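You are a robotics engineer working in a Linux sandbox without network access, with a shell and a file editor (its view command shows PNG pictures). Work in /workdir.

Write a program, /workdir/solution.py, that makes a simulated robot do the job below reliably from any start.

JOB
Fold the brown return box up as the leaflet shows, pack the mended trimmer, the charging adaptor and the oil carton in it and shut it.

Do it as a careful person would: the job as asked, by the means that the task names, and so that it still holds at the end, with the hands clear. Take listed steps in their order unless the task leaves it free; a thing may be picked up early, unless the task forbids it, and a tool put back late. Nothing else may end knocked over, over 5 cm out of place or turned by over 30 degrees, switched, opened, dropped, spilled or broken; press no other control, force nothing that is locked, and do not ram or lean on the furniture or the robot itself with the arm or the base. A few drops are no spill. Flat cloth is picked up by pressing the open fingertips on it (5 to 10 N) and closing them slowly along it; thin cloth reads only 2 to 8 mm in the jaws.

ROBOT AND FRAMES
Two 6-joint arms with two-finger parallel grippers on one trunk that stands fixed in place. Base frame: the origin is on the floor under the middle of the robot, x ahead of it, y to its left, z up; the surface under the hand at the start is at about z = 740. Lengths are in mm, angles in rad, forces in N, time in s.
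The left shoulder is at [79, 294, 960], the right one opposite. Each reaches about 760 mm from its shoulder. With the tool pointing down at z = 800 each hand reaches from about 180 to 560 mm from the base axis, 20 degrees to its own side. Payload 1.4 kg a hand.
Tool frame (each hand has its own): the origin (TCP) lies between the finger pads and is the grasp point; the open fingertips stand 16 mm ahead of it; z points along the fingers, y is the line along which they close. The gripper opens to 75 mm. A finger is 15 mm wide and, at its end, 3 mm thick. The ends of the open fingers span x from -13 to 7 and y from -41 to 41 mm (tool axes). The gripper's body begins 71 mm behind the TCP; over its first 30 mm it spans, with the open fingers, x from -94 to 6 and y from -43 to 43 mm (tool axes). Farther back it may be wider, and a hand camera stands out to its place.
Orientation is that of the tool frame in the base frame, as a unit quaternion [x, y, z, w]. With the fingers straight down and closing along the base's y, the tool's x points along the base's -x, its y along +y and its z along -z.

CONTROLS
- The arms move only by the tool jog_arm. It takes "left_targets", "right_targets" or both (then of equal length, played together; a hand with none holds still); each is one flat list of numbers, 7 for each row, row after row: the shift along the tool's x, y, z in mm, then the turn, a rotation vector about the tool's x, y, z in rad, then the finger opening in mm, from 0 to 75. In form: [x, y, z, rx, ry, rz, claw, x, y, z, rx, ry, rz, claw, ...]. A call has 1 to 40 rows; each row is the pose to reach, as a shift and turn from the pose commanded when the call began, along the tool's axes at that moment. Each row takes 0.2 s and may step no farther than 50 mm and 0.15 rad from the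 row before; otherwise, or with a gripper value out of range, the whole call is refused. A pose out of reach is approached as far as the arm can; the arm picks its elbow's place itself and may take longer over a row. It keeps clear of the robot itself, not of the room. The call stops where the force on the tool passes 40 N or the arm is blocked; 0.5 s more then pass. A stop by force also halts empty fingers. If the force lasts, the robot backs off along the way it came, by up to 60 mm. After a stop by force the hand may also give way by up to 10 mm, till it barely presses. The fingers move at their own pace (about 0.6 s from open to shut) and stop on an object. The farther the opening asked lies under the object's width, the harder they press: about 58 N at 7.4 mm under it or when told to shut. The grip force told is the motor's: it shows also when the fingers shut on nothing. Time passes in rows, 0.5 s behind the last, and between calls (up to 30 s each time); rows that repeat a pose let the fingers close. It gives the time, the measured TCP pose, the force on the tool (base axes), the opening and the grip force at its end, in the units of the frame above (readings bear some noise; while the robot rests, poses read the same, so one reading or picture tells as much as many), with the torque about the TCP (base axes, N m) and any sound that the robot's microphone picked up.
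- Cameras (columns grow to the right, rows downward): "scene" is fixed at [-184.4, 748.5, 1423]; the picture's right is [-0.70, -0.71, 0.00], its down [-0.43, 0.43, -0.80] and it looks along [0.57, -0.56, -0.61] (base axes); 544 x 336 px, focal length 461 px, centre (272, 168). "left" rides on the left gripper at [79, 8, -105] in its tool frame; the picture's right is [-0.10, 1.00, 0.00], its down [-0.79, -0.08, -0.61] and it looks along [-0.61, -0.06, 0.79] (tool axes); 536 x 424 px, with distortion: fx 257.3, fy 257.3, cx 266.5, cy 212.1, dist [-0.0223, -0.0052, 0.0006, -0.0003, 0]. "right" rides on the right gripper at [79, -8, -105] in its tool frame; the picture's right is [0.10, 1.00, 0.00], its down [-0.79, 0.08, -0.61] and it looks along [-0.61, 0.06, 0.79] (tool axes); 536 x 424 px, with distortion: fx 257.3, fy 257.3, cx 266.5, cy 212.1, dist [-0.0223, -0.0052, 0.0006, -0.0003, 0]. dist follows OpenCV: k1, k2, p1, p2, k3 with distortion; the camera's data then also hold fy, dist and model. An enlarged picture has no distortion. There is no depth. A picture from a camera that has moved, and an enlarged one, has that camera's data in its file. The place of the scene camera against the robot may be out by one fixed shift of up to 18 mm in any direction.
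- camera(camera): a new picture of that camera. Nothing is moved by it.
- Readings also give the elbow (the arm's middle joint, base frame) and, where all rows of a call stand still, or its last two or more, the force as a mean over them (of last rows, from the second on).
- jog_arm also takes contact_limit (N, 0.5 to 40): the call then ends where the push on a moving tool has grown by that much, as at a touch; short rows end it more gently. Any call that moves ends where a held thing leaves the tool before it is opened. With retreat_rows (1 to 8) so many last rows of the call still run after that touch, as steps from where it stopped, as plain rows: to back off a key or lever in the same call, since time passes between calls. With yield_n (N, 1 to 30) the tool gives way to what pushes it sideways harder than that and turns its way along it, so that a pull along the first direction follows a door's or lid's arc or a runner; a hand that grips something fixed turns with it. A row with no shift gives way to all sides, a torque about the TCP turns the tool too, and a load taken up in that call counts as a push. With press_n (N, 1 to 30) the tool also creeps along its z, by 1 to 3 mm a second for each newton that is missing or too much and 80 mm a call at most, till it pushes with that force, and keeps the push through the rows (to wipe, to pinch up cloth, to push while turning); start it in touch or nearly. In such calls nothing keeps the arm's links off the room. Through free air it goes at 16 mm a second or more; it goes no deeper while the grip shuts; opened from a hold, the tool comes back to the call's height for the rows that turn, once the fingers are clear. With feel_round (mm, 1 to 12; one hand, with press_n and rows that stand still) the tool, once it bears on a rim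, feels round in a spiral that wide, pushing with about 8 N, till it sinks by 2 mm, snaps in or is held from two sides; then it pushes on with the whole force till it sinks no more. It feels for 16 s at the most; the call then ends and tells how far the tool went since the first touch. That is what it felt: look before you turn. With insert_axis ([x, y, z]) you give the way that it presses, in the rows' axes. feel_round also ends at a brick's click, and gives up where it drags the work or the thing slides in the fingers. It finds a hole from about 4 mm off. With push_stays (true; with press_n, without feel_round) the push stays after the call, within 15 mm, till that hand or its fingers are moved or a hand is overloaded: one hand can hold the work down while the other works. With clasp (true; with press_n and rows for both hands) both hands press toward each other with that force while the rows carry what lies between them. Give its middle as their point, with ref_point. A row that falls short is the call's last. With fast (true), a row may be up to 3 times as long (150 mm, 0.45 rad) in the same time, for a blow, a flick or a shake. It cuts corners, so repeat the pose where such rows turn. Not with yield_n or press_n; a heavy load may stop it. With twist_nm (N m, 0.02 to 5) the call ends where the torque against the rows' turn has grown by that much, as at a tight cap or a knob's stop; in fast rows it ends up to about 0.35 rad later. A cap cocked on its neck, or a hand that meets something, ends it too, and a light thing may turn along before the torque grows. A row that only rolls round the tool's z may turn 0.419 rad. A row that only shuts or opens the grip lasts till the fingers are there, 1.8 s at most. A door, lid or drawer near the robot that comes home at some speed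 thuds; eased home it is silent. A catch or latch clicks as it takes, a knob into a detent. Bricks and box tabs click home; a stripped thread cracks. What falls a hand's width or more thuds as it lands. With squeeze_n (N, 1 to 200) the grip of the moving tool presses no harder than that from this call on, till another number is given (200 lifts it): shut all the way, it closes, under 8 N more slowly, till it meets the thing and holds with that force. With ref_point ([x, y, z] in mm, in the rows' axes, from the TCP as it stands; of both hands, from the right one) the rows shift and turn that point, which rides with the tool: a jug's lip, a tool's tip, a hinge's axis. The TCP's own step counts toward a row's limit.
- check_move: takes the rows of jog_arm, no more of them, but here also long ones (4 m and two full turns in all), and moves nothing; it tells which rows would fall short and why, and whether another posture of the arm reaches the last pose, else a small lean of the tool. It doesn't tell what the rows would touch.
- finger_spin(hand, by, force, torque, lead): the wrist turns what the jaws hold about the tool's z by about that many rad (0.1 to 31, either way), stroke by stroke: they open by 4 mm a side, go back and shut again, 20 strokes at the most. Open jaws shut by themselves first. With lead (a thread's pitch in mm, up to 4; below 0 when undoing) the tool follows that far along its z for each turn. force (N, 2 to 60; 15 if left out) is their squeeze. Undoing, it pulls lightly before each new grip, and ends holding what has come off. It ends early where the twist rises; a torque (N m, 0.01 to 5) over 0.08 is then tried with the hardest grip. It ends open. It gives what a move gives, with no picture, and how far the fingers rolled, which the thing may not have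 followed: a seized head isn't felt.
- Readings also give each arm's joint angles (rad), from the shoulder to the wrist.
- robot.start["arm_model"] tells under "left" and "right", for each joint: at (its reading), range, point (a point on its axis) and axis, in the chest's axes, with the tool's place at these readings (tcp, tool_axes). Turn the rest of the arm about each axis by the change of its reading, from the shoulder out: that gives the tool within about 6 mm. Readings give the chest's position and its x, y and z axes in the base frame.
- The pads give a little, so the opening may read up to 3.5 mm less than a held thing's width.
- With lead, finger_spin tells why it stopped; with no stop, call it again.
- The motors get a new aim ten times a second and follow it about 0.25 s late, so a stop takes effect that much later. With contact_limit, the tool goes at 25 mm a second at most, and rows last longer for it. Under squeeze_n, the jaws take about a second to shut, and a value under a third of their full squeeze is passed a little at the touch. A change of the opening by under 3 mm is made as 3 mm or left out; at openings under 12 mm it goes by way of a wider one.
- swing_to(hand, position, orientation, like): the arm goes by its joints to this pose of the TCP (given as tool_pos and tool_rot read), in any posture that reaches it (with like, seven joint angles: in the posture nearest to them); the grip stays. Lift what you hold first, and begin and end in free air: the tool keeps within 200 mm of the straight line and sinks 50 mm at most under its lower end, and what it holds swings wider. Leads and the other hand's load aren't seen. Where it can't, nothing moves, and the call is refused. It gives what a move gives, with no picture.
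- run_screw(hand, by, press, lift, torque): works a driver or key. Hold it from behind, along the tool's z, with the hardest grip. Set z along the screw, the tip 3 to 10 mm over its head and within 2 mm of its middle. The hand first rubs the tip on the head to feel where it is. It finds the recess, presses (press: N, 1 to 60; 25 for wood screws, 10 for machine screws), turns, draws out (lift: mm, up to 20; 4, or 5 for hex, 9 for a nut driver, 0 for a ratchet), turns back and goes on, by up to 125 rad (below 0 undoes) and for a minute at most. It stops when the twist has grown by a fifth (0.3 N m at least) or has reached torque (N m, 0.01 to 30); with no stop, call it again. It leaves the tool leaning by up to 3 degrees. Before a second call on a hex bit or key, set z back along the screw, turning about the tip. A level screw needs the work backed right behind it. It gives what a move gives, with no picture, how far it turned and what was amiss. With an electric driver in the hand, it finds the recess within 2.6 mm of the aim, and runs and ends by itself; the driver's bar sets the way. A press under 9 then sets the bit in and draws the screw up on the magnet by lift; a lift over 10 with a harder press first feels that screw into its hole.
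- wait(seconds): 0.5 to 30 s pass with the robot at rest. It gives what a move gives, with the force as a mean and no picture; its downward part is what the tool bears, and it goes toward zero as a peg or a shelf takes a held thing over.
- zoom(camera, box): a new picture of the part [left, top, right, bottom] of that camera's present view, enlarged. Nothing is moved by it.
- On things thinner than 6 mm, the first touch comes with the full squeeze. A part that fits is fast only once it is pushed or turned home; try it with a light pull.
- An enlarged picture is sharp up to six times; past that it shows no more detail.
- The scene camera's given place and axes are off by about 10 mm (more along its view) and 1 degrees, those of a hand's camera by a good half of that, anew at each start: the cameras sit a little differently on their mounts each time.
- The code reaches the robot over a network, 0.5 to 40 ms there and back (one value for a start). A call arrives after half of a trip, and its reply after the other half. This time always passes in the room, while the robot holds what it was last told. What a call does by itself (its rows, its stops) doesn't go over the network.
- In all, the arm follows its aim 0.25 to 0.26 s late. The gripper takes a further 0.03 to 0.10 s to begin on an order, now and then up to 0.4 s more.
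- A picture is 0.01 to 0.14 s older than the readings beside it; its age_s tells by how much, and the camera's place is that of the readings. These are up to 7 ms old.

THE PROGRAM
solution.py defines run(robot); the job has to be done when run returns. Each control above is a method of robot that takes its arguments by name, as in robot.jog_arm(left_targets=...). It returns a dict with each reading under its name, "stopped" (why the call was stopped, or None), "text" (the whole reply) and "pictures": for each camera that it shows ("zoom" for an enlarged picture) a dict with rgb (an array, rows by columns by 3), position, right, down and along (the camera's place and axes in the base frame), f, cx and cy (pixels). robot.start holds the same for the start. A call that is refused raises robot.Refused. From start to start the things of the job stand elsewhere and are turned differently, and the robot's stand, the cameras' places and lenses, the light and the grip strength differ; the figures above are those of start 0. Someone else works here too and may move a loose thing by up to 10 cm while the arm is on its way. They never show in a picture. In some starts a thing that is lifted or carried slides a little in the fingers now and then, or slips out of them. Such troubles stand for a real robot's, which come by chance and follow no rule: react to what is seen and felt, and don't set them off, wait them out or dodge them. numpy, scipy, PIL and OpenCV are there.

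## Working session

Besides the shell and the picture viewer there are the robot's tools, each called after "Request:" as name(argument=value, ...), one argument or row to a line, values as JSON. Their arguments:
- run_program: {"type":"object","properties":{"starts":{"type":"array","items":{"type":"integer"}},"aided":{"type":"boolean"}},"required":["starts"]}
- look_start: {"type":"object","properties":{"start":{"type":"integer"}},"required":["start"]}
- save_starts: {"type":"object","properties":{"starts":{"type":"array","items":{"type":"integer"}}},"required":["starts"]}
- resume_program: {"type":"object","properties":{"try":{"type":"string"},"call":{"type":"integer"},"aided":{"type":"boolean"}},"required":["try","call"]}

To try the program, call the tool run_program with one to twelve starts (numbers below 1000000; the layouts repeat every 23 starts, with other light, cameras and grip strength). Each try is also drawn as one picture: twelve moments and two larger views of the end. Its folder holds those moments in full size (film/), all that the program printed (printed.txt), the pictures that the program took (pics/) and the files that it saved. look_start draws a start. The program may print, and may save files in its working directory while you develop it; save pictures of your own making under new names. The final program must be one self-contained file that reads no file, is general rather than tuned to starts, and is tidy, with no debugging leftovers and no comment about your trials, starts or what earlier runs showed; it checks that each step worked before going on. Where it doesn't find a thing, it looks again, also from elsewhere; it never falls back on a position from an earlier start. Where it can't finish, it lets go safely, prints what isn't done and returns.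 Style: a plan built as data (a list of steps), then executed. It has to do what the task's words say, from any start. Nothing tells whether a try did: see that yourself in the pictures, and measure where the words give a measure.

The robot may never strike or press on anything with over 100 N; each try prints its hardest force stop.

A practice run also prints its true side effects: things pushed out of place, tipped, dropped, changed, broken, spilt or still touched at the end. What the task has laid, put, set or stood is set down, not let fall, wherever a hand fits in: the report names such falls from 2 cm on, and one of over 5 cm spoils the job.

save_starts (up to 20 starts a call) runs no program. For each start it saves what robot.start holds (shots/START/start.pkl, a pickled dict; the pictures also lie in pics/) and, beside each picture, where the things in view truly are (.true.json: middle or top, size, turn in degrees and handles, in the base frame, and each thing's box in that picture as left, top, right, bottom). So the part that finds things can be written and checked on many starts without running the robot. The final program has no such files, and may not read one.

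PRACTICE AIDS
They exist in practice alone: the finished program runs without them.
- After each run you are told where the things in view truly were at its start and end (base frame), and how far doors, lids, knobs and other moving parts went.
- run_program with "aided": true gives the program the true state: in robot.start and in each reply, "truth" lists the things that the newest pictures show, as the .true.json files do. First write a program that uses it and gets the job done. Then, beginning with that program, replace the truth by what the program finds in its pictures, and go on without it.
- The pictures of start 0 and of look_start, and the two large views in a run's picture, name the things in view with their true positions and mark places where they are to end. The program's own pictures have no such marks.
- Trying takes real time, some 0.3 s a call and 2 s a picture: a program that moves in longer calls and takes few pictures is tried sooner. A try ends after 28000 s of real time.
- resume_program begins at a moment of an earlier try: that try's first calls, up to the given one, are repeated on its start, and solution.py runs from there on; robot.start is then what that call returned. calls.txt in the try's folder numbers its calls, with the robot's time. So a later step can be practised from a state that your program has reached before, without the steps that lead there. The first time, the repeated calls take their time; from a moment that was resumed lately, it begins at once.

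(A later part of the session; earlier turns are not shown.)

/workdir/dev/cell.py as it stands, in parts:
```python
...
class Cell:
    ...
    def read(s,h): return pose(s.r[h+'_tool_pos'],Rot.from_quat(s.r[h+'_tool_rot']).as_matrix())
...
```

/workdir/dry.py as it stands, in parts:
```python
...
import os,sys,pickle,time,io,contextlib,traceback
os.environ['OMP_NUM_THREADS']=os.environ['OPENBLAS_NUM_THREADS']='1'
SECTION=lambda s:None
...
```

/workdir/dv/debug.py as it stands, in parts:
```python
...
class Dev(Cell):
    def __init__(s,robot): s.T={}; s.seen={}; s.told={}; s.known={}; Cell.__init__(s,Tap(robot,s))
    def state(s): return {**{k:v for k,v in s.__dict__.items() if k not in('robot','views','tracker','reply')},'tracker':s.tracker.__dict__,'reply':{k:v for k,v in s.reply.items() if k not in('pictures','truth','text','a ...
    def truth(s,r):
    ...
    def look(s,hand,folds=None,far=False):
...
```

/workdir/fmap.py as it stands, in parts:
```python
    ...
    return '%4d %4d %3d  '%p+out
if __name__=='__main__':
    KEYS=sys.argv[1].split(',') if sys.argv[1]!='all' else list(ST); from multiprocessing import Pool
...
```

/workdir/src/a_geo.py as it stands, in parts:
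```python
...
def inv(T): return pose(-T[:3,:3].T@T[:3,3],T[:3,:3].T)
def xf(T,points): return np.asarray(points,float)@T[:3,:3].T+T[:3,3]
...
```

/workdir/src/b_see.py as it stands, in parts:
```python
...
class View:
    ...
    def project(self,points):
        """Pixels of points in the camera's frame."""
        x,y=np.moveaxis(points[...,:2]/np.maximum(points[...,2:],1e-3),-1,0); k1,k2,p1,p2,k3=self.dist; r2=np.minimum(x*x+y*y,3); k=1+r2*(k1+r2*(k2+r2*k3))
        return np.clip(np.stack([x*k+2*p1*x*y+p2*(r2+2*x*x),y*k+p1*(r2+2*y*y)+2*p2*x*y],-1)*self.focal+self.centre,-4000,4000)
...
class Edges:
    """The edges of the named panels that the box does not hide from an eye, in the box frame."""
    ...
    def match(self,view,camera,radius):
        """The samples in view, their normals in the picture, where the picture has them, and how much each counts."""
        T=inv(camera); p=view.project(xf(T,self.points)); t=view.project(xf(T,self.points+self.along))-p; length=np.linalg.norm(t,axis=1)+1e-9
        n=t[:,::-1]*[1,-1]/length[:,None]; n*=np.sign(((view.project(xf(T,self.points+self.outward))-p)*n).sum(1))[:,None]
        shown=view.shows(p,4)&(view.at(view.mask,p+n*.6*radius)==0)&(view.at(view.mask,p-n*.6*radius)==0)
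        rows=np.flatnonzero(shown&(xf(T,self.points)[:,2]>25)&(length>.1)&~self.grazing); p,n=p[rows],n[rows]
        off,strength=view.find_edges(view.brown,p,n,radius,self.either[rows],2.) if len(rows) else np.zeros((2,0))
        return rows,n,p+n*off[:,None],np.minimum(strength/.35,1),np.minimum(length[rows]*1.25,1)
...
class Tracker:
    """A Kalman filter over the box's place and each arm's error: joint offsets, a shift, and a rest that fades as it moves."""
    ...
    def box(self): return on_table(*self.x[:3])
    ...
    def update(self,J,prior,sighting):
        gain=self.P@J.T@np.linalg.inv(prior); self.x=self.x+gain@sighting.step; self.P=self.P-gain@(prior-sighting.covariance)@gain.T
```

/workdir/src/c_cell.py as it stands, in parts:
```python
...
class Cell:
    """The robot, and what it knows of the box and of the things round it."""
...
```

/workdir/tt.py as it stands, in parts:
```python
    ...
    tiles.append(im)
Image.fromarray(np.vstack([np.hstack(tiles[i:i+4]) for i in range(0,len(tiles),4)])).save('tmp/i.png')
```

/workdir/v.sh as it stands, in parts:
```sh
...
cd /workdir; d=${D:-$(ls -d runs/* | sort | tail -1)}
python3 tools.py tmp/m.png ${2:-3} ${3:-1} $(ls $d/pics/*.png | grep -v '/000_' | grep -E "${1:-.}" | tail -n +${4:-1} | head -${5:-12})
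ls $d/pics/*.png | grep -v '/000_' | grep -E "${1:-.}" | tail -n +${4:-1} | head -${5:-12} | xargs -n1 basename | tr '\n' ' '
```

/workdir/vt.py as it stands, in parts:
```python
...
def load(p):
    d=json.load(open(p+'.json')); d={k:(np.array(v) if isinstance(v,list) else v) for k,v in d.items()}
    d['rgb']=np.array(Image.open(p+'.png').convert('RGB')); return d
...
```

```bash
cd /workdir; cut -c1-150 runs/065_start13/log.txt; cat tmp/dry.txt | cut -c1-420
```

```text
MARK 0 1.1 find the blank and the things to pack [1s]
  #1 survey l BOXERR [13.  9.  6.] 
  edge 240.0 foot [630. -55. 700. 365.] ('t', array([ 378., -175.,    9.])) ('a', array([ 474., -297.,    2.])) ('o', array([ 599., -204.,  174.])) ['
MARK 1 13.6 fold both sides up [23s]
  plan [413.  77.  -3.] l[60,-1,0,44|-]6
  #7 __init__ l far 2(0) 
  #9 roll_up l far 19 
  #11 roll_up l far 31(34) 
  #13 roll_up l far 72 
  #14 land l  61/0.53 69/0.56 51/0.49
  #15 press_over l far 80  85/0.71 85/0.72 84/0.71 120/0.76
  plan [413.  76.  -3.] l[60,-1,0,35|-]10
  #16 __init__ l near -0 
  #18 roll_up l near 6 
  #20 roll_up l near 19 
  #22 roll_up l near 29 
  #24 roll_up l near 39 
  #25 land l  120/0.74 120/0.74 120/0.74
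  #26 roll_up l near 65(63)  114/0.70 51/0.38 54/0.41 190/0.67
  #27 land l  125/0.74 124/0.74 125/0.74
  #28 press_over l near 75  120/0.68 77/0.50 77/0.52 191/0.68
  #29 land l  114/0.56 115/0.59 115/0.58
  #30 press_over l near 93(78)BAD  106/0.57 102/0.73 104/0.74 78/0.61
MARK 2 310.4 turn the far back ear in [495s]
  plan [402.  80.  -3.] l[-1,12,0,8|(0,-115),-60,0]24
  #32 fold_ear l BOXERR [16. -2.  2.] fbe -2(-0) far 88(78)BAD  20/0.48 34/0.83 34/0.83 52/0.84
  #33 fold_ear l fbe 86(88) far 75  105/0.74 114/0.86 174/0.86
MARK 3 343.4 turn the near back ear in [542s]
  plan [415.  72.  -3.] l[1,12,0,10|(0,-115),-60,0]25
  #35 fold_ear l nbe -2(0) near 81(78) 
  #36 fold_ear l nbe 87(85) near 79  115/0.63 121/0.65 120/0.64 158/0.76
MARK 4 372.8 turn the far front ear in [581s]
  plan [412.  74.  -3.] r[-1,-34,0,12|(-40,115),60,0]25
  #38 fold_ear r ffe -2 far 81(75)BAD 
  #39 fold_ear r ffe 88 far 81(80) 
MARK 5 405.4 turn the near front ear in [624s]
  plan [412.  77.  -3.] r[1,-34,0,9|(0,190),-60,0]24
  #41 fold_ear r nfe -1 near 86(78)BAD 
  #42 fold_ear r nfe 86 near 80(78)  133/0.71 132/0.70 132/0.70 206/0.71
MARK 6 438.5 crease the inner wall [673s]
  plan [412.  76.  -4.] l[-20,-1,12,44|-]3
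  #43 __init__ l inner 4(-0)  106/0.72 75/0.66 76/0.70 148/0.84
  #45 roll_up l inner 16  99/0.74 67/0.66 70/0.68 155/0.92
  plan [414.  74.  -3.] r[-20|(0,25),0,20]16
  #47 crease_inner_wall r inner 15 
  #48 crease_inner_wall r inner 78(76) 
MARK 7 520.0 fold the front wall up and over the ears [776s]
  #49 slide l  221/0.73 222/0.74 222/0.74
  #51 slide l  187/0.69 185/0.69 186/0.69
  #52 slide l  214/0.71 211/0.72 210/0.72
  #53 slide l  216/0.73 201/0.71 200/0.71
  #54 slide l  215/0.72 212/0.72 212/0.72
  #55 slide l  213/0.73 209/0.72 209/0.72
  #56 slide l  221/0.74 219/0.73 219/0.73
  slid [413.  76.  -3.] > [412. 135.   0.] [410. 131.  -3.]
  plan [410. 131.  -3.] r[-55,1,34|(0,60),0,0]10 r[-55,1,34|80,60,0]4
  #57 lock_front_wall l front 0 inner 76 top 0  144/0.73 142/0.72 142/0.72 222/0.78
  STOP follow t597 stopped in row 2 (right hand): the arm was blocked (hand on something outsi
Trouble while trying to fold the front wall up and over the ears: the right hand is blocked.
  plan [408. 152.  -6.] r[-55,1,34|(0,60),0,0]2 r[-55,1,34|80,90,0]8
  #60 lock_front_wall l front 4 inner 76 top -0  130/0.64 129/0.64 129/0.64 205/0.71
  STOP follow t625 stopped in row 4 (right hand): the force on the tool passed its limit at 40
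Trouble while trying to fold the front wall up and over the ears: the right hand is blocked.
  STOP back_off t630  right hand out of reach, approached as far as the arm can: row 1 (row 1: the arm would mee
  plan [407. 150.  -6.] r[-55,1,34|(0,25),0,0]-2 r[-55,1,34|80,90,0]8
  #63 lock_front_wall l front 1 inner 76 top 2 
  #64 lock_front_wall r  137/0.74 138/0.75 137/0.74
  STOP follow t666 stopped in row 2 (right hand): the arm was blocked (hand on something outsi
Trouble while trying to fold the front wall up and over the ears: the right hand is blocked.
  plan [410. 169.  -9.] r[-55,1,24|(0,60),0,0]6 r[-55,1,24|80,60,0]3
  #66 lock_front_wall l front 10 inner 76 top 0  139/0.66 137/0.66 138/0.66 210/0.72
  STOP follow t695 stopped in row 3 (right hand): the force on the tool passed its limit at 41
Trouble while trying to fold the front wall up and over the ears: the right hand is blocked.
GAVE UP
MARK 15 706.5 end [1038s]
12 edge 290 [510. 237.  41.] |su l25/10 >[392. 165.   0.] l17/0 |fbe l25/2 |nbe l25/10 |ffe r22/12 |nfe r21/12 |inn l3/6 r24/2 |fwu r6/3+r3/1 |fwu l17/0 |nwu >[412. 135.  -8.] l0/1 |fu l17/1 |oil aside:o[ 440. -280.  145.] r6/7 |tri r6/8 |ada r3/4 |lid l25/0+l25/10  calls 390 rows 2662 looks 90 cpu 91
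16 edge 330 [489.  90.   7.] |su >[470. 195. -24.] l13/14 >[430. 135.   0.] l7/2 |fbe l25/9 |nbe l25/1 |ffe >[430. 135.  -8.] r25/12 |nfe r25/6 |inn l3/6 r25/2 |fwu r13/6+r8/1 |fwu l1/5 |nwu >[450. 105.  -8.] >[450. 135. -16.] l15/13 |fu l17/2 |oil >[430. 105.  -4.] r5/7 |tri r7/6 |ada aside:a[ 440. -220.  163.] r2/3 |lid l24/0+l25/7  calls 418 rows 3010 looks 98 cpu 215
7 edge 240 [480. 190.  -9.] |su >[412. 165.   0.] l5/0 l17/0 |fbe l25/4 |nbe l25/1 |ffe >[372. 165.  -8.] r25/5 |nfe >[412. 165.   0.] r25/6 |inn l3/6 r16/6 |fwu r9/4+r13/2 |fwu l17/0 |nwu l18/8 |fu l17/1 |oil l3/7 |tri l8/3 |ada r2/6 |lid l25/0+l25/11  calls 384 rows 2763 looks 88 cpu 74
14 edge 285 [529.  60.  29.] |su >[412. 135.   0.] l17/0 >[452. 165.  -8.] l10/10 |fbe >[412. 135.   0.] l25/3 |nbe l25/1 |ffe r25/12 |nfe r25/6 |inn l3/6 r24/4 |fwu r11/4+r4/2 |fwu l17/0 |nwu >[412. 135.  -8.] l2/0 |fu l17/1 |oil r6/7 |tri r7/13 |ada r3/4 |lid l25/0+l25/10  calls 393 rows 2770 looks 90 cpu 48
15 edge 190 [392. 125.  38.] |su l17/0 l17/0 |fbe l25/7 |nbe >[412. 135.   0.] l25/1 |ffe r25/12 |nfe r25/6 |inn l3/6 r24/4 |fwu r2/3+r5/2 |fwu l17/0 |nwu l24/8 |fu l17/1 |oil l5/7 |tri r1/6 |ada l3/0 |lid l25/0+l25/7  calls 373 rows 2625 looks 84 cpu 17
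20 edge 290 [440. 207.  -4.] |su >[412. 165.   0.] l17/0 >[472. 225.  -8.] l10/8 |fbe >[412. 165.   0.] l25/3 |nbe l25/1 |ffe >[412. 165.  -8.] r20/4 |nfe >[412. 165.   0.] r25/6 |inn l3/6 r25/3 |fwu r13/6+r11/2 |fwu l17/0 |nwu >[412. 135.  -8.] l-1/0 |fu l17/1 |oil r-1/7 |tri r7/6 |ada r3/4 |lid l25/0+l25/10  calls 403 rows 2895 looks 94 cpu 44
```

```bash
cd /workdir; for s in 8 0 19; do echo == $s; grep -v "land l\|slide l" runs/065_start$s/log.txt | sed -E 's/( [0-9]+\/[01]\.[0-9]+)+$/ ~/' | cut -c1-125 | grep -v "^MARK [345]\|  edge" | tail -n +2; done | sed 's/Trouble while trying to/TR/' | head -190
```

```text
== 8
  #1 survey l  ~
MARK 1 9.5 fold both sides up [17s]
  plan [477.  84.  -2.] l[60,1,-12,35|-]17
  #5 __init__ l near 3(0) 
  #7 roll_up l near 15 
  #9 roll_up l near 23 
  #11 roll_up l near 31(33) 
  #13 roll_up l near 40 
  #15 roll_up l near 67(65)  ~
  #17 press_over l near 76(72) 
  #19 press_over l near 94(77)BAD 
  slid [469.  82.  -6.] > [412. 135.   0.] [412. 130.  -4.]
  plan [412. 130.  -4.] l[60,-1,0,44|-]17
  #28 __init__ l far 3(1) 
  #30 roll_up l far 13(11) 
  #32 roll_up l far 25(28) 
  #34 roll_up l far 44 
  #36 roll_up l far 71 
  #38 press_over l BOXERR [8. 6. 4.] far 94(80)BAD  ~
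MARK 2 380.3 turn the far back ear in [591s]
  plan [419. 128.  -0.] l[-1,0,0,9|(-40,-115),-60,0]18
  #40 fold_ear l fbe -0 far 81(80) 
  #41 fold_ear l fbe 86 far 81(80) 
  plan [411. 127.  -2.] l[1,0,0,10|(0,-115),-60,0]25
  #43 fold_ear l nbe 0 near 75 
  #44 fold_ear l nbe 86(84) near 79 
  plan [410. 128.  -3.] r[-1,-34,10,7|(-40,115),60,0]25
  #46 fold_ear r ffe -2 far 80 
  #47 fold_ear r ffe 87 far 82(80)  ~
  plan [412. 129.  -3.] r[1,-34,0,9|(0,190),-60,0]25
  #49 fold_ear r nfe -2(-0) near 78  ~
  #50 fold_ear r nfe 87 near 80(78) 
MARK 6 507.3 crease the inner wall [769s]
  plan [411. 130.  -3.] l[-20,-1,12,44|-]3
  #51 __init__ l inner 1  ~
  #53 roll_up l inner 14 
  plan [406. 124.  -3.] r[0|(0,25),0,20]24
  #55 crease_inner_wall r inner 14 
  #56 crease_inner_wall r inner 82(80)  ~
MARK 7 589.6 fold the front wall up and over the ears [886s]
  plan [411. 126.  -3.] r[-55,1,34|(0,60),0,0]10 r[-55,1,34|80,60,0]0
  #57 lock_front_wall l front 0 inner 79 top 2 
  STOP follow t603 stopped in row 3 (right hand): the force on the tool passed its limit at 40
TR fold the front wall up and over the ears: the right hand is blocked.
  plan [410. 130.  -3.] r[-55,1,34|(0,60),0,0]10 r[-55,1,34|80,60,0]4
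  #60 lock_front_wall l front 1 inner 80 top 0 
  STOP follow t628 stopped in row 3 (right hand): the force on the tool passed its limit at 43
TR fold the front wall up and over the ears: the right hand is blocked.
  plan [409. 129.  -3.] r[-55,1,34|(0,60),0,0]10 r[-55,1,34|80,60,0]4
  #63 lock_front_wall l front 0 inner 80 top 0 
  STOP follow t654 stopped in row 2 (right hand): the force on the tool passed its limit at 42
TR fold the front wall up and over the ears: the right hand is blocked.
  plan [409. 129.  -3.] r[-55,1,34|(0,60),0,0]10 r[-55,1,34|80,60,0]4
  #66 lock_front_wall l front 0 inner 80 top 0  ~
  STOP follow t680 stopped in row 3 (right hand): the force on the tool passed its limit at 44
TR fold the front wall up and over the ears: the right hand is blocked.
GAVE UP
MARK 15 691.9 end [1009s]
== 0
  #1 survey l  ~
MARK 1 9.2 fold both sides up [17s]
  plan [440. 261. -13.] l[0,1,0,44|-]3
  #5 __init__ l far 0 
  #7 roll_up l far 16 
  #9 roll_up l far 32(34) 
  #11 roll_up l far 72 
  #13 press_over l far 85(78)BAD 
  plan [440. 262. -14.] l[0,1,0,35|-]25
  #14 __init__ l near 2 
  #16 roll_up l near 16 
  #18 roll_up l near 25(26) 
  #20 roll_up l near 32(33) 
  #22 roll_up l near 65  ~
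  #24 press_over l near 74  ~
  #26 press_over l near 79  ~
MARK 2 275.5 turn the far back ear in [452s]
  slid [438. 265. -14.] > [392. 135.   0.] [391. 143.  -6.]
  plan [391. 143.  -6.] l[-1,0,0,10|(0,-165),150,0]25
  #35 fold_ear r BOXERR [-4. -2.  4.]  ~
  #36 fold_ear l BOXERR [ 14. -19.   6.] fbe 3(-0) far 87(76)BAD  ~
  #37 fold_ear l BOXERR [  0. -18.   4.] fbe 87(90) far 76(74)  ~
  plan [395. 140.  -6.] l[1,0,0,9|(40,-115),150,0]25
  #38 fold_ear r  ~
  #39 fold_ear l nbe 2(0) near 78 
  #40 fold_ear l BOXERR [ -3. -12.   4.] nbe 83 near 79  ~
  slid [395. 143.  -6.] > [392. 165.  -8.] [393. 161.  -7.]
  plan [393. 161.  -7.] r[-1,-34,0,12|(0,115),-30,0]3
  #43 fold_ear l BOXERR [ -5. -11.   3.]  ~
  #44 fold_ear r ffe -0 far 73 
  #45 fold_ear r ffe 87 far 80(79)  ~
  slid [393. 165.  -7.] > [412. 195.   0.] [408. 189.  -4.]
  plan [408. 189.  -4.] r[1,-34,0,9|(0,115),-30,0]18
  #54 fold_ear l BOXERR [ -3. -10.   4.] 
  #55 fold_ear r BOXERR [-5. -7.  3.] nfe -3(-0) near 79  ~
  #56 fold_ear r nfe 87 near 80(78)  ~
MARK 6 538.0 crease the inner wall [833s]
  plan [407. 193.  -5.] l[-20,-1,12,44|-]3
  #57 __init__ l BOXERR [-11. -18.   5.] inner -2(-0)  ~
  #59 roll_up l BOXERR [-10. -14.   4.] inner 14 
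  plan [401. 185.  -4.] r[0|(0,45),-90,0]25
  #60 crease_inner_wall l BOXERR [ -6. -10.   4.] 
  #61 crease_inner_wall r BOXERR [-8. -8.  3.] inner 14(16)  ~
  #62 crease_inner_wall r BOXERR [ -7. -10.   4.] inner 78(76)  ~
MARK 7 622.1 fold the front wall up and over the ears [947s]
  plan [404. 190.  -5.] r[-55,1,34|(0,60),0,0]2 r[-55,1,34|80,60,0]10
  #63 lock_front_wall l BOXERR [ -6. -11.   4.] front 1 inner 75 top 2  ~
  #64 lock_front_wall r BOXERR [-6. -8.  4.] 
  STOP follow t640  right hand out of reach, approached as far as the arm can: row 1 (row 1: the arm would mee
TR fold the front wall up and over the ears: the right hand is blocked.
  STOP back_off t644  right hand out of reach, approached as far as the arm can: row 1 (row 1: the arm would mee
  #65 attempt l BOXERR [-5. -7.  4.] 
  plan [404. 212.  -7.] r[-55,1,24|(0,60),0,0]6 r[-55,1,24|80,60,0]2
  #66 lock_front_wall l BOXERR [ -7. -12.   3.] front 0 inner 74(76) top 2  ~
  #67 lock_front_wall r BOXERR [-8. -9.  3.] 
  STOP follow t664  right hand out of reach, approached as far as the arm can: row 1 (row 1: the arm would mee
TR fold the front wall up and over the ears: the right hand is blocked.
  #68 attempt l BOXERR [-6. -7.  4.] 
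  plan [402. 209.  -7.] r[-55,1,24|(0,60),0,0]6 r[-55,1,24|80,60,0]3
  #69 lock_front_wall l BOXERR [ -7. -11.   4.] front 1 inner 57 top -3  ~
  #70 lock_front_wall r BOXERR [-9. -9.  3.]  ~
  STOP follow t689  right hand out of reach, approached as far as the arm can: row 5 (row 5: the arm would mee
TR fold the front wall up and over the ears: the right hand is blocked.
  #71 attempt l BOXERR [-7. -8.  3.] 
  plan [400. 207.  -8.] r[-55,1,24|(0,60),0,0]3 r[-55,1,24|80,60,0]3
  #72 lock_front_wall l BOXERR [ -7. -11.   3.] front 1 inner 57 top -2  ~
  #73 lock_front_wall r BOXERR [ -7. -10.   3.]  ~
  STOP follow t713  right hand out of reach, approached as far as the arm can: row 5 (row 5: the arm would mee
TR fold the front wall up and over the ears: the right hand is blocked.
  #74 attempt l BOXERR [-6. -7.  4.] 
GAVE UP
MARK 15 724.4 end [1099s]
== 19
  #1 survey l  ~
  STOP travel t11  left hand out of reach, approached as far as the arm can: row 8 (row 8: joint 4 at its end
MARK 1 13.5 fold both sides up [25s]
  plan [336.  35.  19.] l[0,1,0,44|-]17
  #7 __init__ l far -1 
  #9 roll_up l far 9 
  #11 roll_up l far 25 
  #13 roll_up l far 40 
  #15 roll_up l far 70 
  #17 press_over l BOXERR [12.  6. -1.] far 93(75)BAD  ~
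  #19 press_over l far 79(75) 
  slid [335.  36.  16.] > [412. 135.   0.] [419. 129.  19.]
  plan [419. 129.  19.] l[0,-1,0,35|-]25
  #28 __init__ l near -1(0) 
  #30 roll_up l near 7 
  #32 roll_up l near 19 
  #34 roll_up l near 28 
  #36 roll_up l near 38  ~
  #38 roll_up l near 66(63)  ~
  #40 press_over l near 74(72) 
  #42 press_over l near 79(77)  ~
MARK 2 408.4 turn the far back ear in [633s]
  plan [419. 119.  18.] l[1,-34,0,9|(0,-165),-90,0]25
  #43 fold_ear r  ~
  #44 fold_ear l fbe -6(0)BAD far 79(73)BAD  ~
  #45 fold_ear l fbe 88(86) far 76  ~
  slid [419. 124.  18.] > [412. 135.   0.] [423. 143.  15.]
  slid [423. 143.  15.] > [412. 135.   0.] [425. 142.  14.]
  plan [425. 142.  14.] l[-1,-34,10,9|(0,-165),-90,0]17
  #62 fold_ear r BOXERR [12. 10. -3.] 
  #63 fold_ear l BOXERR [ 9. 11. -3.] nbe 1 near 81(77)  ~
  #64 fold_ear l BOXERR [14.  7. -3.] nbe 85 near 78  ~
  slid [425. 141.  15.] > [412. 135.  -8.] [423. 140.  14.]
  slid [423. 140.  14.] > [412. 135.  -8.] [419. 137.  14.]
  slid [419. 137.  14.] > [412. 135.  -8.] [415. 134.  13.]
  slid [415. 134.  13.] > [412. 135.  -8.] [415. 133.  13.]
  slid [415. 133.  13.] > [412. 135.  -8.] [415. 133.  13.]
  plan [415. 133.  13.] r[-1,-34,20,11|(0,115),90,0]3
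  #105 fold_ear l BOXERR [ 9.  8. -4.] 
  #106 fold_ear r BOXERR [ 9. 11. -4.] ffe -6(-0)BAD far 81(75)BAD 
  #107 fold_ear r BOXERR [ 9. 12. -4.] ffe 90(88) far 78(75)  ~
  plan [413. 136.  13.] r[1,-34,0,10|(0,190),-120,0]25
  #108 fold_ear l BOXERR [ 9. 10. -4.] 
  #109 fold_ear r BOXERR [ 9.  8. -4.] nfe -1 near 84(77)BAD 
  #110 fold_ear r BOXERR [ 8.  9. -4.] nfe 86 near 80(78)  ~
MARK 6 930.0 crease the inner wall [1388s]
  plan [412. 133.  13.] l[-20,-1,12,44|-]1
  #111 __init__ l BOXERR [ 11. -12.  -2.] inner -3(0)  ~
  STOP land t945  left hand out of reach, approached as far as the arm can: row 1 (row 1: the arm can't take
  STOP land t946  left hand out of reach, approached as far as the arm can: row 1 (row 1: the arm can't take
  STOP land t947  left hand out of reach, approached as far as the arm can: row 2 (row 2: the arm can't take
  STOP land t948  left hand out of reach, approached as far as the arm can: row 1 (row 1: the arm can't take
TR crease the inner wall: the box has moved.
  STOP back_off t951  left hand out of reach, approached as far as the arm can: row 1 (row 1: the arm can't take
  #113 attempt l BOXERR [ 8.  9. -4.] 
  plan [412. 133.  13.] l[-20,-1,12,44|-]1
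  #114 __init__ l BOXERR [ 11. -11.  -2.] inner -3(0)  ~
```

```bash
cd /workdir; awk '$2>583 && $2<600' runs/065_start13/calls.txt | cut -c1-200; ls runs/065_start13 runs/065_start13/film; ls runs/065_start13/pics | sed -n 110,124p | tr '\n' ' '; grep -h "can't take\|would mee" runs/065_start19/calls.txt runs/065_start0/calls.txt | head -3 | cut -c1-400; sed -n '/MARK 7/,$p' runs/065_start19/log.txt | grep -v "slide l" | sed -E 's/( [0-9]+\/[01]\.[0-9]+)+$/ ~/' | cut -c1-130 | head -30
```

```text
324 583.8 s jog_arm
325 585.2 s jog_arm
326 586.1 s jog_arm
327 587.0 s jog_arm
328 588.0 s jog_arm
329 588.9 s jog_arm
330 589.8 s jog_arm
331 591.0 s jog_arm
332 592.1 s jog_arm
333 593.2 s jog_arm
334 594.5 s jog_arm
335 595.7 s jog_arm
336 597.1 s jog_arm
337 598.0 s jog_arm
338 599.2 s jog_arm
runs/065_start13:
calls.txt
film
film.png
log.txt
looks.pkl
pics
printed.txt
solution.py
state_0.pkl
state_1.pkl
state_15.pkl
state_2.pkl
state_3.pkl
state_4.pkl
state_5.pkl
state_6.pkl
state_7.pkl

runs/065_start13/film:
00_0s.png
01_33s.png
02_62s.png
03_99s.png
04_135s.png
05_168s.png
06_212s.png
07_269s.png
08_336s.png
09_468s.png
10_579s.png
11_708s.png
343_left.png 345_left.json 345_left.png 352_left.json 352_left.png 354_left.json 354_left.png 360_left.json 360_left.png 362_left.json 362_left.png 366_right.json 366_right.png 388_left.json 388_left.png MARK 7 1072.6 fold the front wall up and over the ears [1569s]
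  plan [416. 133.  13.] r[-55,1,24|(0,60),30,0]11 r[-55,1,24|80,60,0]3
  #123 lock_front_wall l BOXERR [ 9.  9. -4.] front -0 inner 90(77)BAD top -1(1)  ~
  #124 lock_front_wall r BOXERR [ 8. 10. -3.] 
  STOP follow t1111 stopped in row 4 (right hand): the held thing left the tool; the commanded 
  #125 lock_front_wall l BOXERR [22.  8. -5.] front!90/81 inner!124/19 near!88/73 ~
  STOP follow t1149 stopped in row 2 (right hand): the held thing left the tool; the commanded 
  STOP lock_front_wall t1161 stopped in row 7 (left hand): the arm was blocked; the commanded pose is no
  STOP lock_front_wall t1168 stopped in row 29 (left hand): the arm was blocked; the commanded pose is n
  STOP lock_front_wall t1168 stopped in row 1 (right hand): the held thing left the tool; the commanded 
  STOP lock_front_wall t1175 stopped in row 33 (left hand): the arm was blocked; the commanded pose is n
  STOP lock_front_wall t1182 stopped in row 32 (left hand): the arm was blocked; the commanded pose is n
  STOP lock_front_wall t1186 stopped in row 2 (right hand): the held thing left the tool; the commanded 
  #126 lock_front_wall l BOXERR [16.  6. -3.] front 40(52)BAD inner!100/38 nfe!90/75 near!80/69 ~
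Trouble while trying to fold the front wall up and over the ears: the tabs have not clicked home.
  #127 attempt l BOXERR [13.  9. -3.]  ~
  plan [429. 177.  16.] r[-55,1,34|(0,25),-120,36]16 r[-55,1,34|80,60,0]6
  #128 lock_front_wall l BOXERR [15. 10. -4.] front 47(49) inner 56(38)BAD top -4(0)  ~
  #129 lock_front_wall r BOXERR [13. 13. -3.]  ~
  STOP lock_front_wall t1242 stopped in row 4 (right hand): the held thing left the tool; the commanded 
Trouble while trying to fold the front wall up and over the ears: the inner wall does not roll down.
  #130 attempt l BOXERR [11. 12. -4.]  ~
  plan [418. 203.  14.] r[-55,1,34|(0,60),0,0]11 r[-55,1,34|80,60,0]14
  #131 lock_front_wall l BOXERR [12. 12. -5.] front 41(52)BAD inner 59(34)BAD top -0  ~
  #132 lock_front_wall r BOXERR [14. 12. -4.]  ~
  #133 lock_front_wall l BOXERR [24. 11. -4.] inner!124/13 ~
  STOP lock_front_wall t1324 stopped in row 9 (left hand): the arm was blocked; the commanded pose is no
  #134 lock_front_wall l BOXERR [19.  7. -3.] front 30(54)BAD inner!100/36 nfe!90/72 ~
Trouble while trying to fold the front wall up and over the ears: the tabs have not clicked home.
  #135 attempt l BOXERR [16.  9. -4.]  ~
```

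```bash
cd /workdir; cat > tl.py <<'E'
"""offline replay of recorded looks"""
import os,sys,pickle,time,glob
os.environ['OMP_NUM_THREADS']=os.environ['OPENBLAS_NUM_THREADS']='1'
SECTION=lambda s:None
for f in sorted(os.listdir('src')):
    if f.endswith('.py'): exec(compile(open('src/'+f).read(),'src/'+f,'exec'))
from vt import load
from PIL import Image
np.set_printoptions(precision=1,suppress=True,linewidth=200)
def records(d):
    f=open(d+'/looks.pkl','rb'); out=[]; pics=[p[:-4] for p in sorted(glob.glob(d+'/pics/*.png'),key=lambda p:int(os.path.basename(p).split('_')[0])) if not os.path.basename(p).startswith('000')]
    while True:
        try: r=pickle.load(f)
        except EOFError: return out
        r['file']=pics[r['pic']-1]; r['dir']=d; out.append(r)
def cell_of(r):
    c=Cell.__new__(Cell); d=copy.deepcopy(r['state']); c.tracker=Tracker(); c.tracker.__dict__.update(d.pop('tracker')); c.__dict__.update(d); c.views={}; pic=load(r['file'])
    class R:
        def camera(m,camera): return {'pictures':{camera:pic}}
    c.robot=R(); c.pic=pic; return c
def draw(c,hand,angles=None,sc=1):
    v=c.views[hand]; im=np.clip(c.pic['rgb']*150./np.percentile(v.light,85),0,255).astype(np.uint8); im=cv2.resize(im,None,fx=sc,fy=sc,interpolation=cv2.INTER_CUBIC)
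    cs,_=cv2.findContours(cv2.resize(v.mask,None,fx=sc,fy=sc),cv2.RETR_LIST,cv2.CHAIN_APPROX_NONE); cv2.drawContours(im,cs,-1,(80,80,255),1)
    C=inv(c.box())@c.camera(hand); e=Edges(angles or c.angles,C[:3,3]); rows,n,found,st,size=e.match(v,C,2.5); p=v.project(xf(inv(C),e.points[rows])); off=np.linalg.norm(found-p,axis=1)
    for a,s,o,oc in zip(p,st,off,e.on_card[rows]): cv2.circle(im,tuple(np.round((a+.5)*sc-.5).astype(int)),1,(0,255,255) if s>0 and o<1.4 else (255,0,255) if oc else (255,0,0),-1)
    return im
def sheet(tiles,cols=3):
    while len(tiles)%cols: tiles.append(tiles[0]*0)
    Image.fromarray(np.vstack([np.hstack(tiles[i:i+cols]) for i in range(0,len(tiles),cols)])).save('tmp/i.png')
if __name__=='__main__':
    tiles=[]
    for a in sys.argv[1:]:
        run,ps=a.split(':'); R={r['pic']:r for r in records(glob.glob('runs/'+run.replace('_','_start'))[0]) if 'hand' in r}
        for p in ps.split(','):
            r=R[int(p.strip('t'))]; c=cell_of(r); ok=c.look(r['hand'],r['folds'],r['far']); im=draw(c,r['hand'],{**c.angles,**r['known']} if 't' in p else None)
            cv2.putText(im,'%s #%s %s '%(run,p,ok)+' '.join('%s %.0f(%.0f)'%(n,c.angles[n],r['known'].get(n,0)) for n in r['folds'] or ()),(4,14),0,.5,(255,255,0)); tiles.append(im)
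    sheet(tiles)
E
python3 tl.py 065_13:14,30,32,52,57 065_8:38
```

```text
(no output)
```

View /workdir/tmp/i.png

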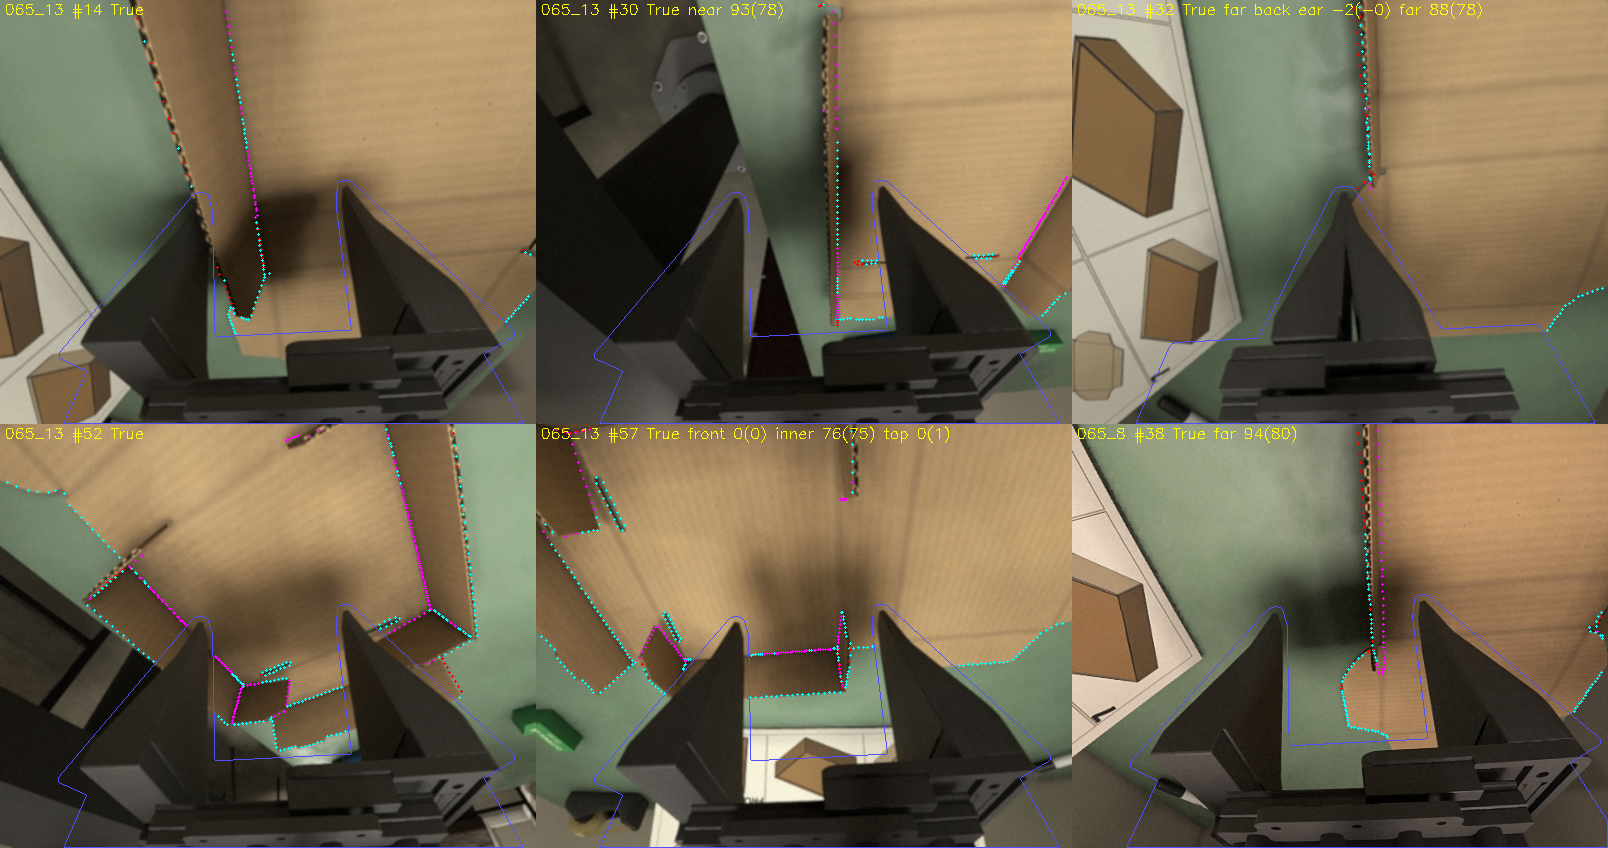

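```bash
cd /workdir; ls; wc -l src/* dv/*; cat b.sh r.sh
```

```text
__pycache__
b.sh
dev
dry.py
dv
dv.py
fmap.py
p.sh
pics
r.sh
runs
shots
solution.py
src
start0
t1.py
t10.py
t11.py
t2.py
t3.py
t4.py
t5.py
t6.py
t7.py
t8.py
t9.py
ti.py
tl.py
tmp
tools.py
ts.py
tt.py
v.sh
vt.py
  163 src/a_geo.py
  239 src/b_see.py
  206 src/c_cell.py
   41 src/d_survey.py
  156 src/e_move.py
  228 src/f_fold.py
   85 src/g_lid.py
   28 src/h_run.py
   86 dv/debug.py
 1232 total
#!/bin/bash
# b.sh 'python settings' : dev build
cd /workdir; (echo 'def SECTION(s): pass'; cat src/*.py dv/debug.py; echo "$1"; [ -n "$2" ] && cat $2) > solution.py; python3 -m py_compile solution.py
#!/bin/bash
# r.sh RUNDIRPREFIX MARK 'settings' : build with the saved state
cd /workdir; d=$(ls -d runs/$1 | head -1)
python3 -c "print('FIRST=$2; STATE='+repr(open('$d/state_$2.pkl','rb').read()))" > dv/_state.py
./b.sh "$3" dv/_state.py; echo $d; t=$(grep "MARK $2 " $d/log.txt | cut -d' ' -f3); awk -v t=$t '$4=="wait" && $2>t-0.75 && $2<t+0.2' $d/calls.txt
```

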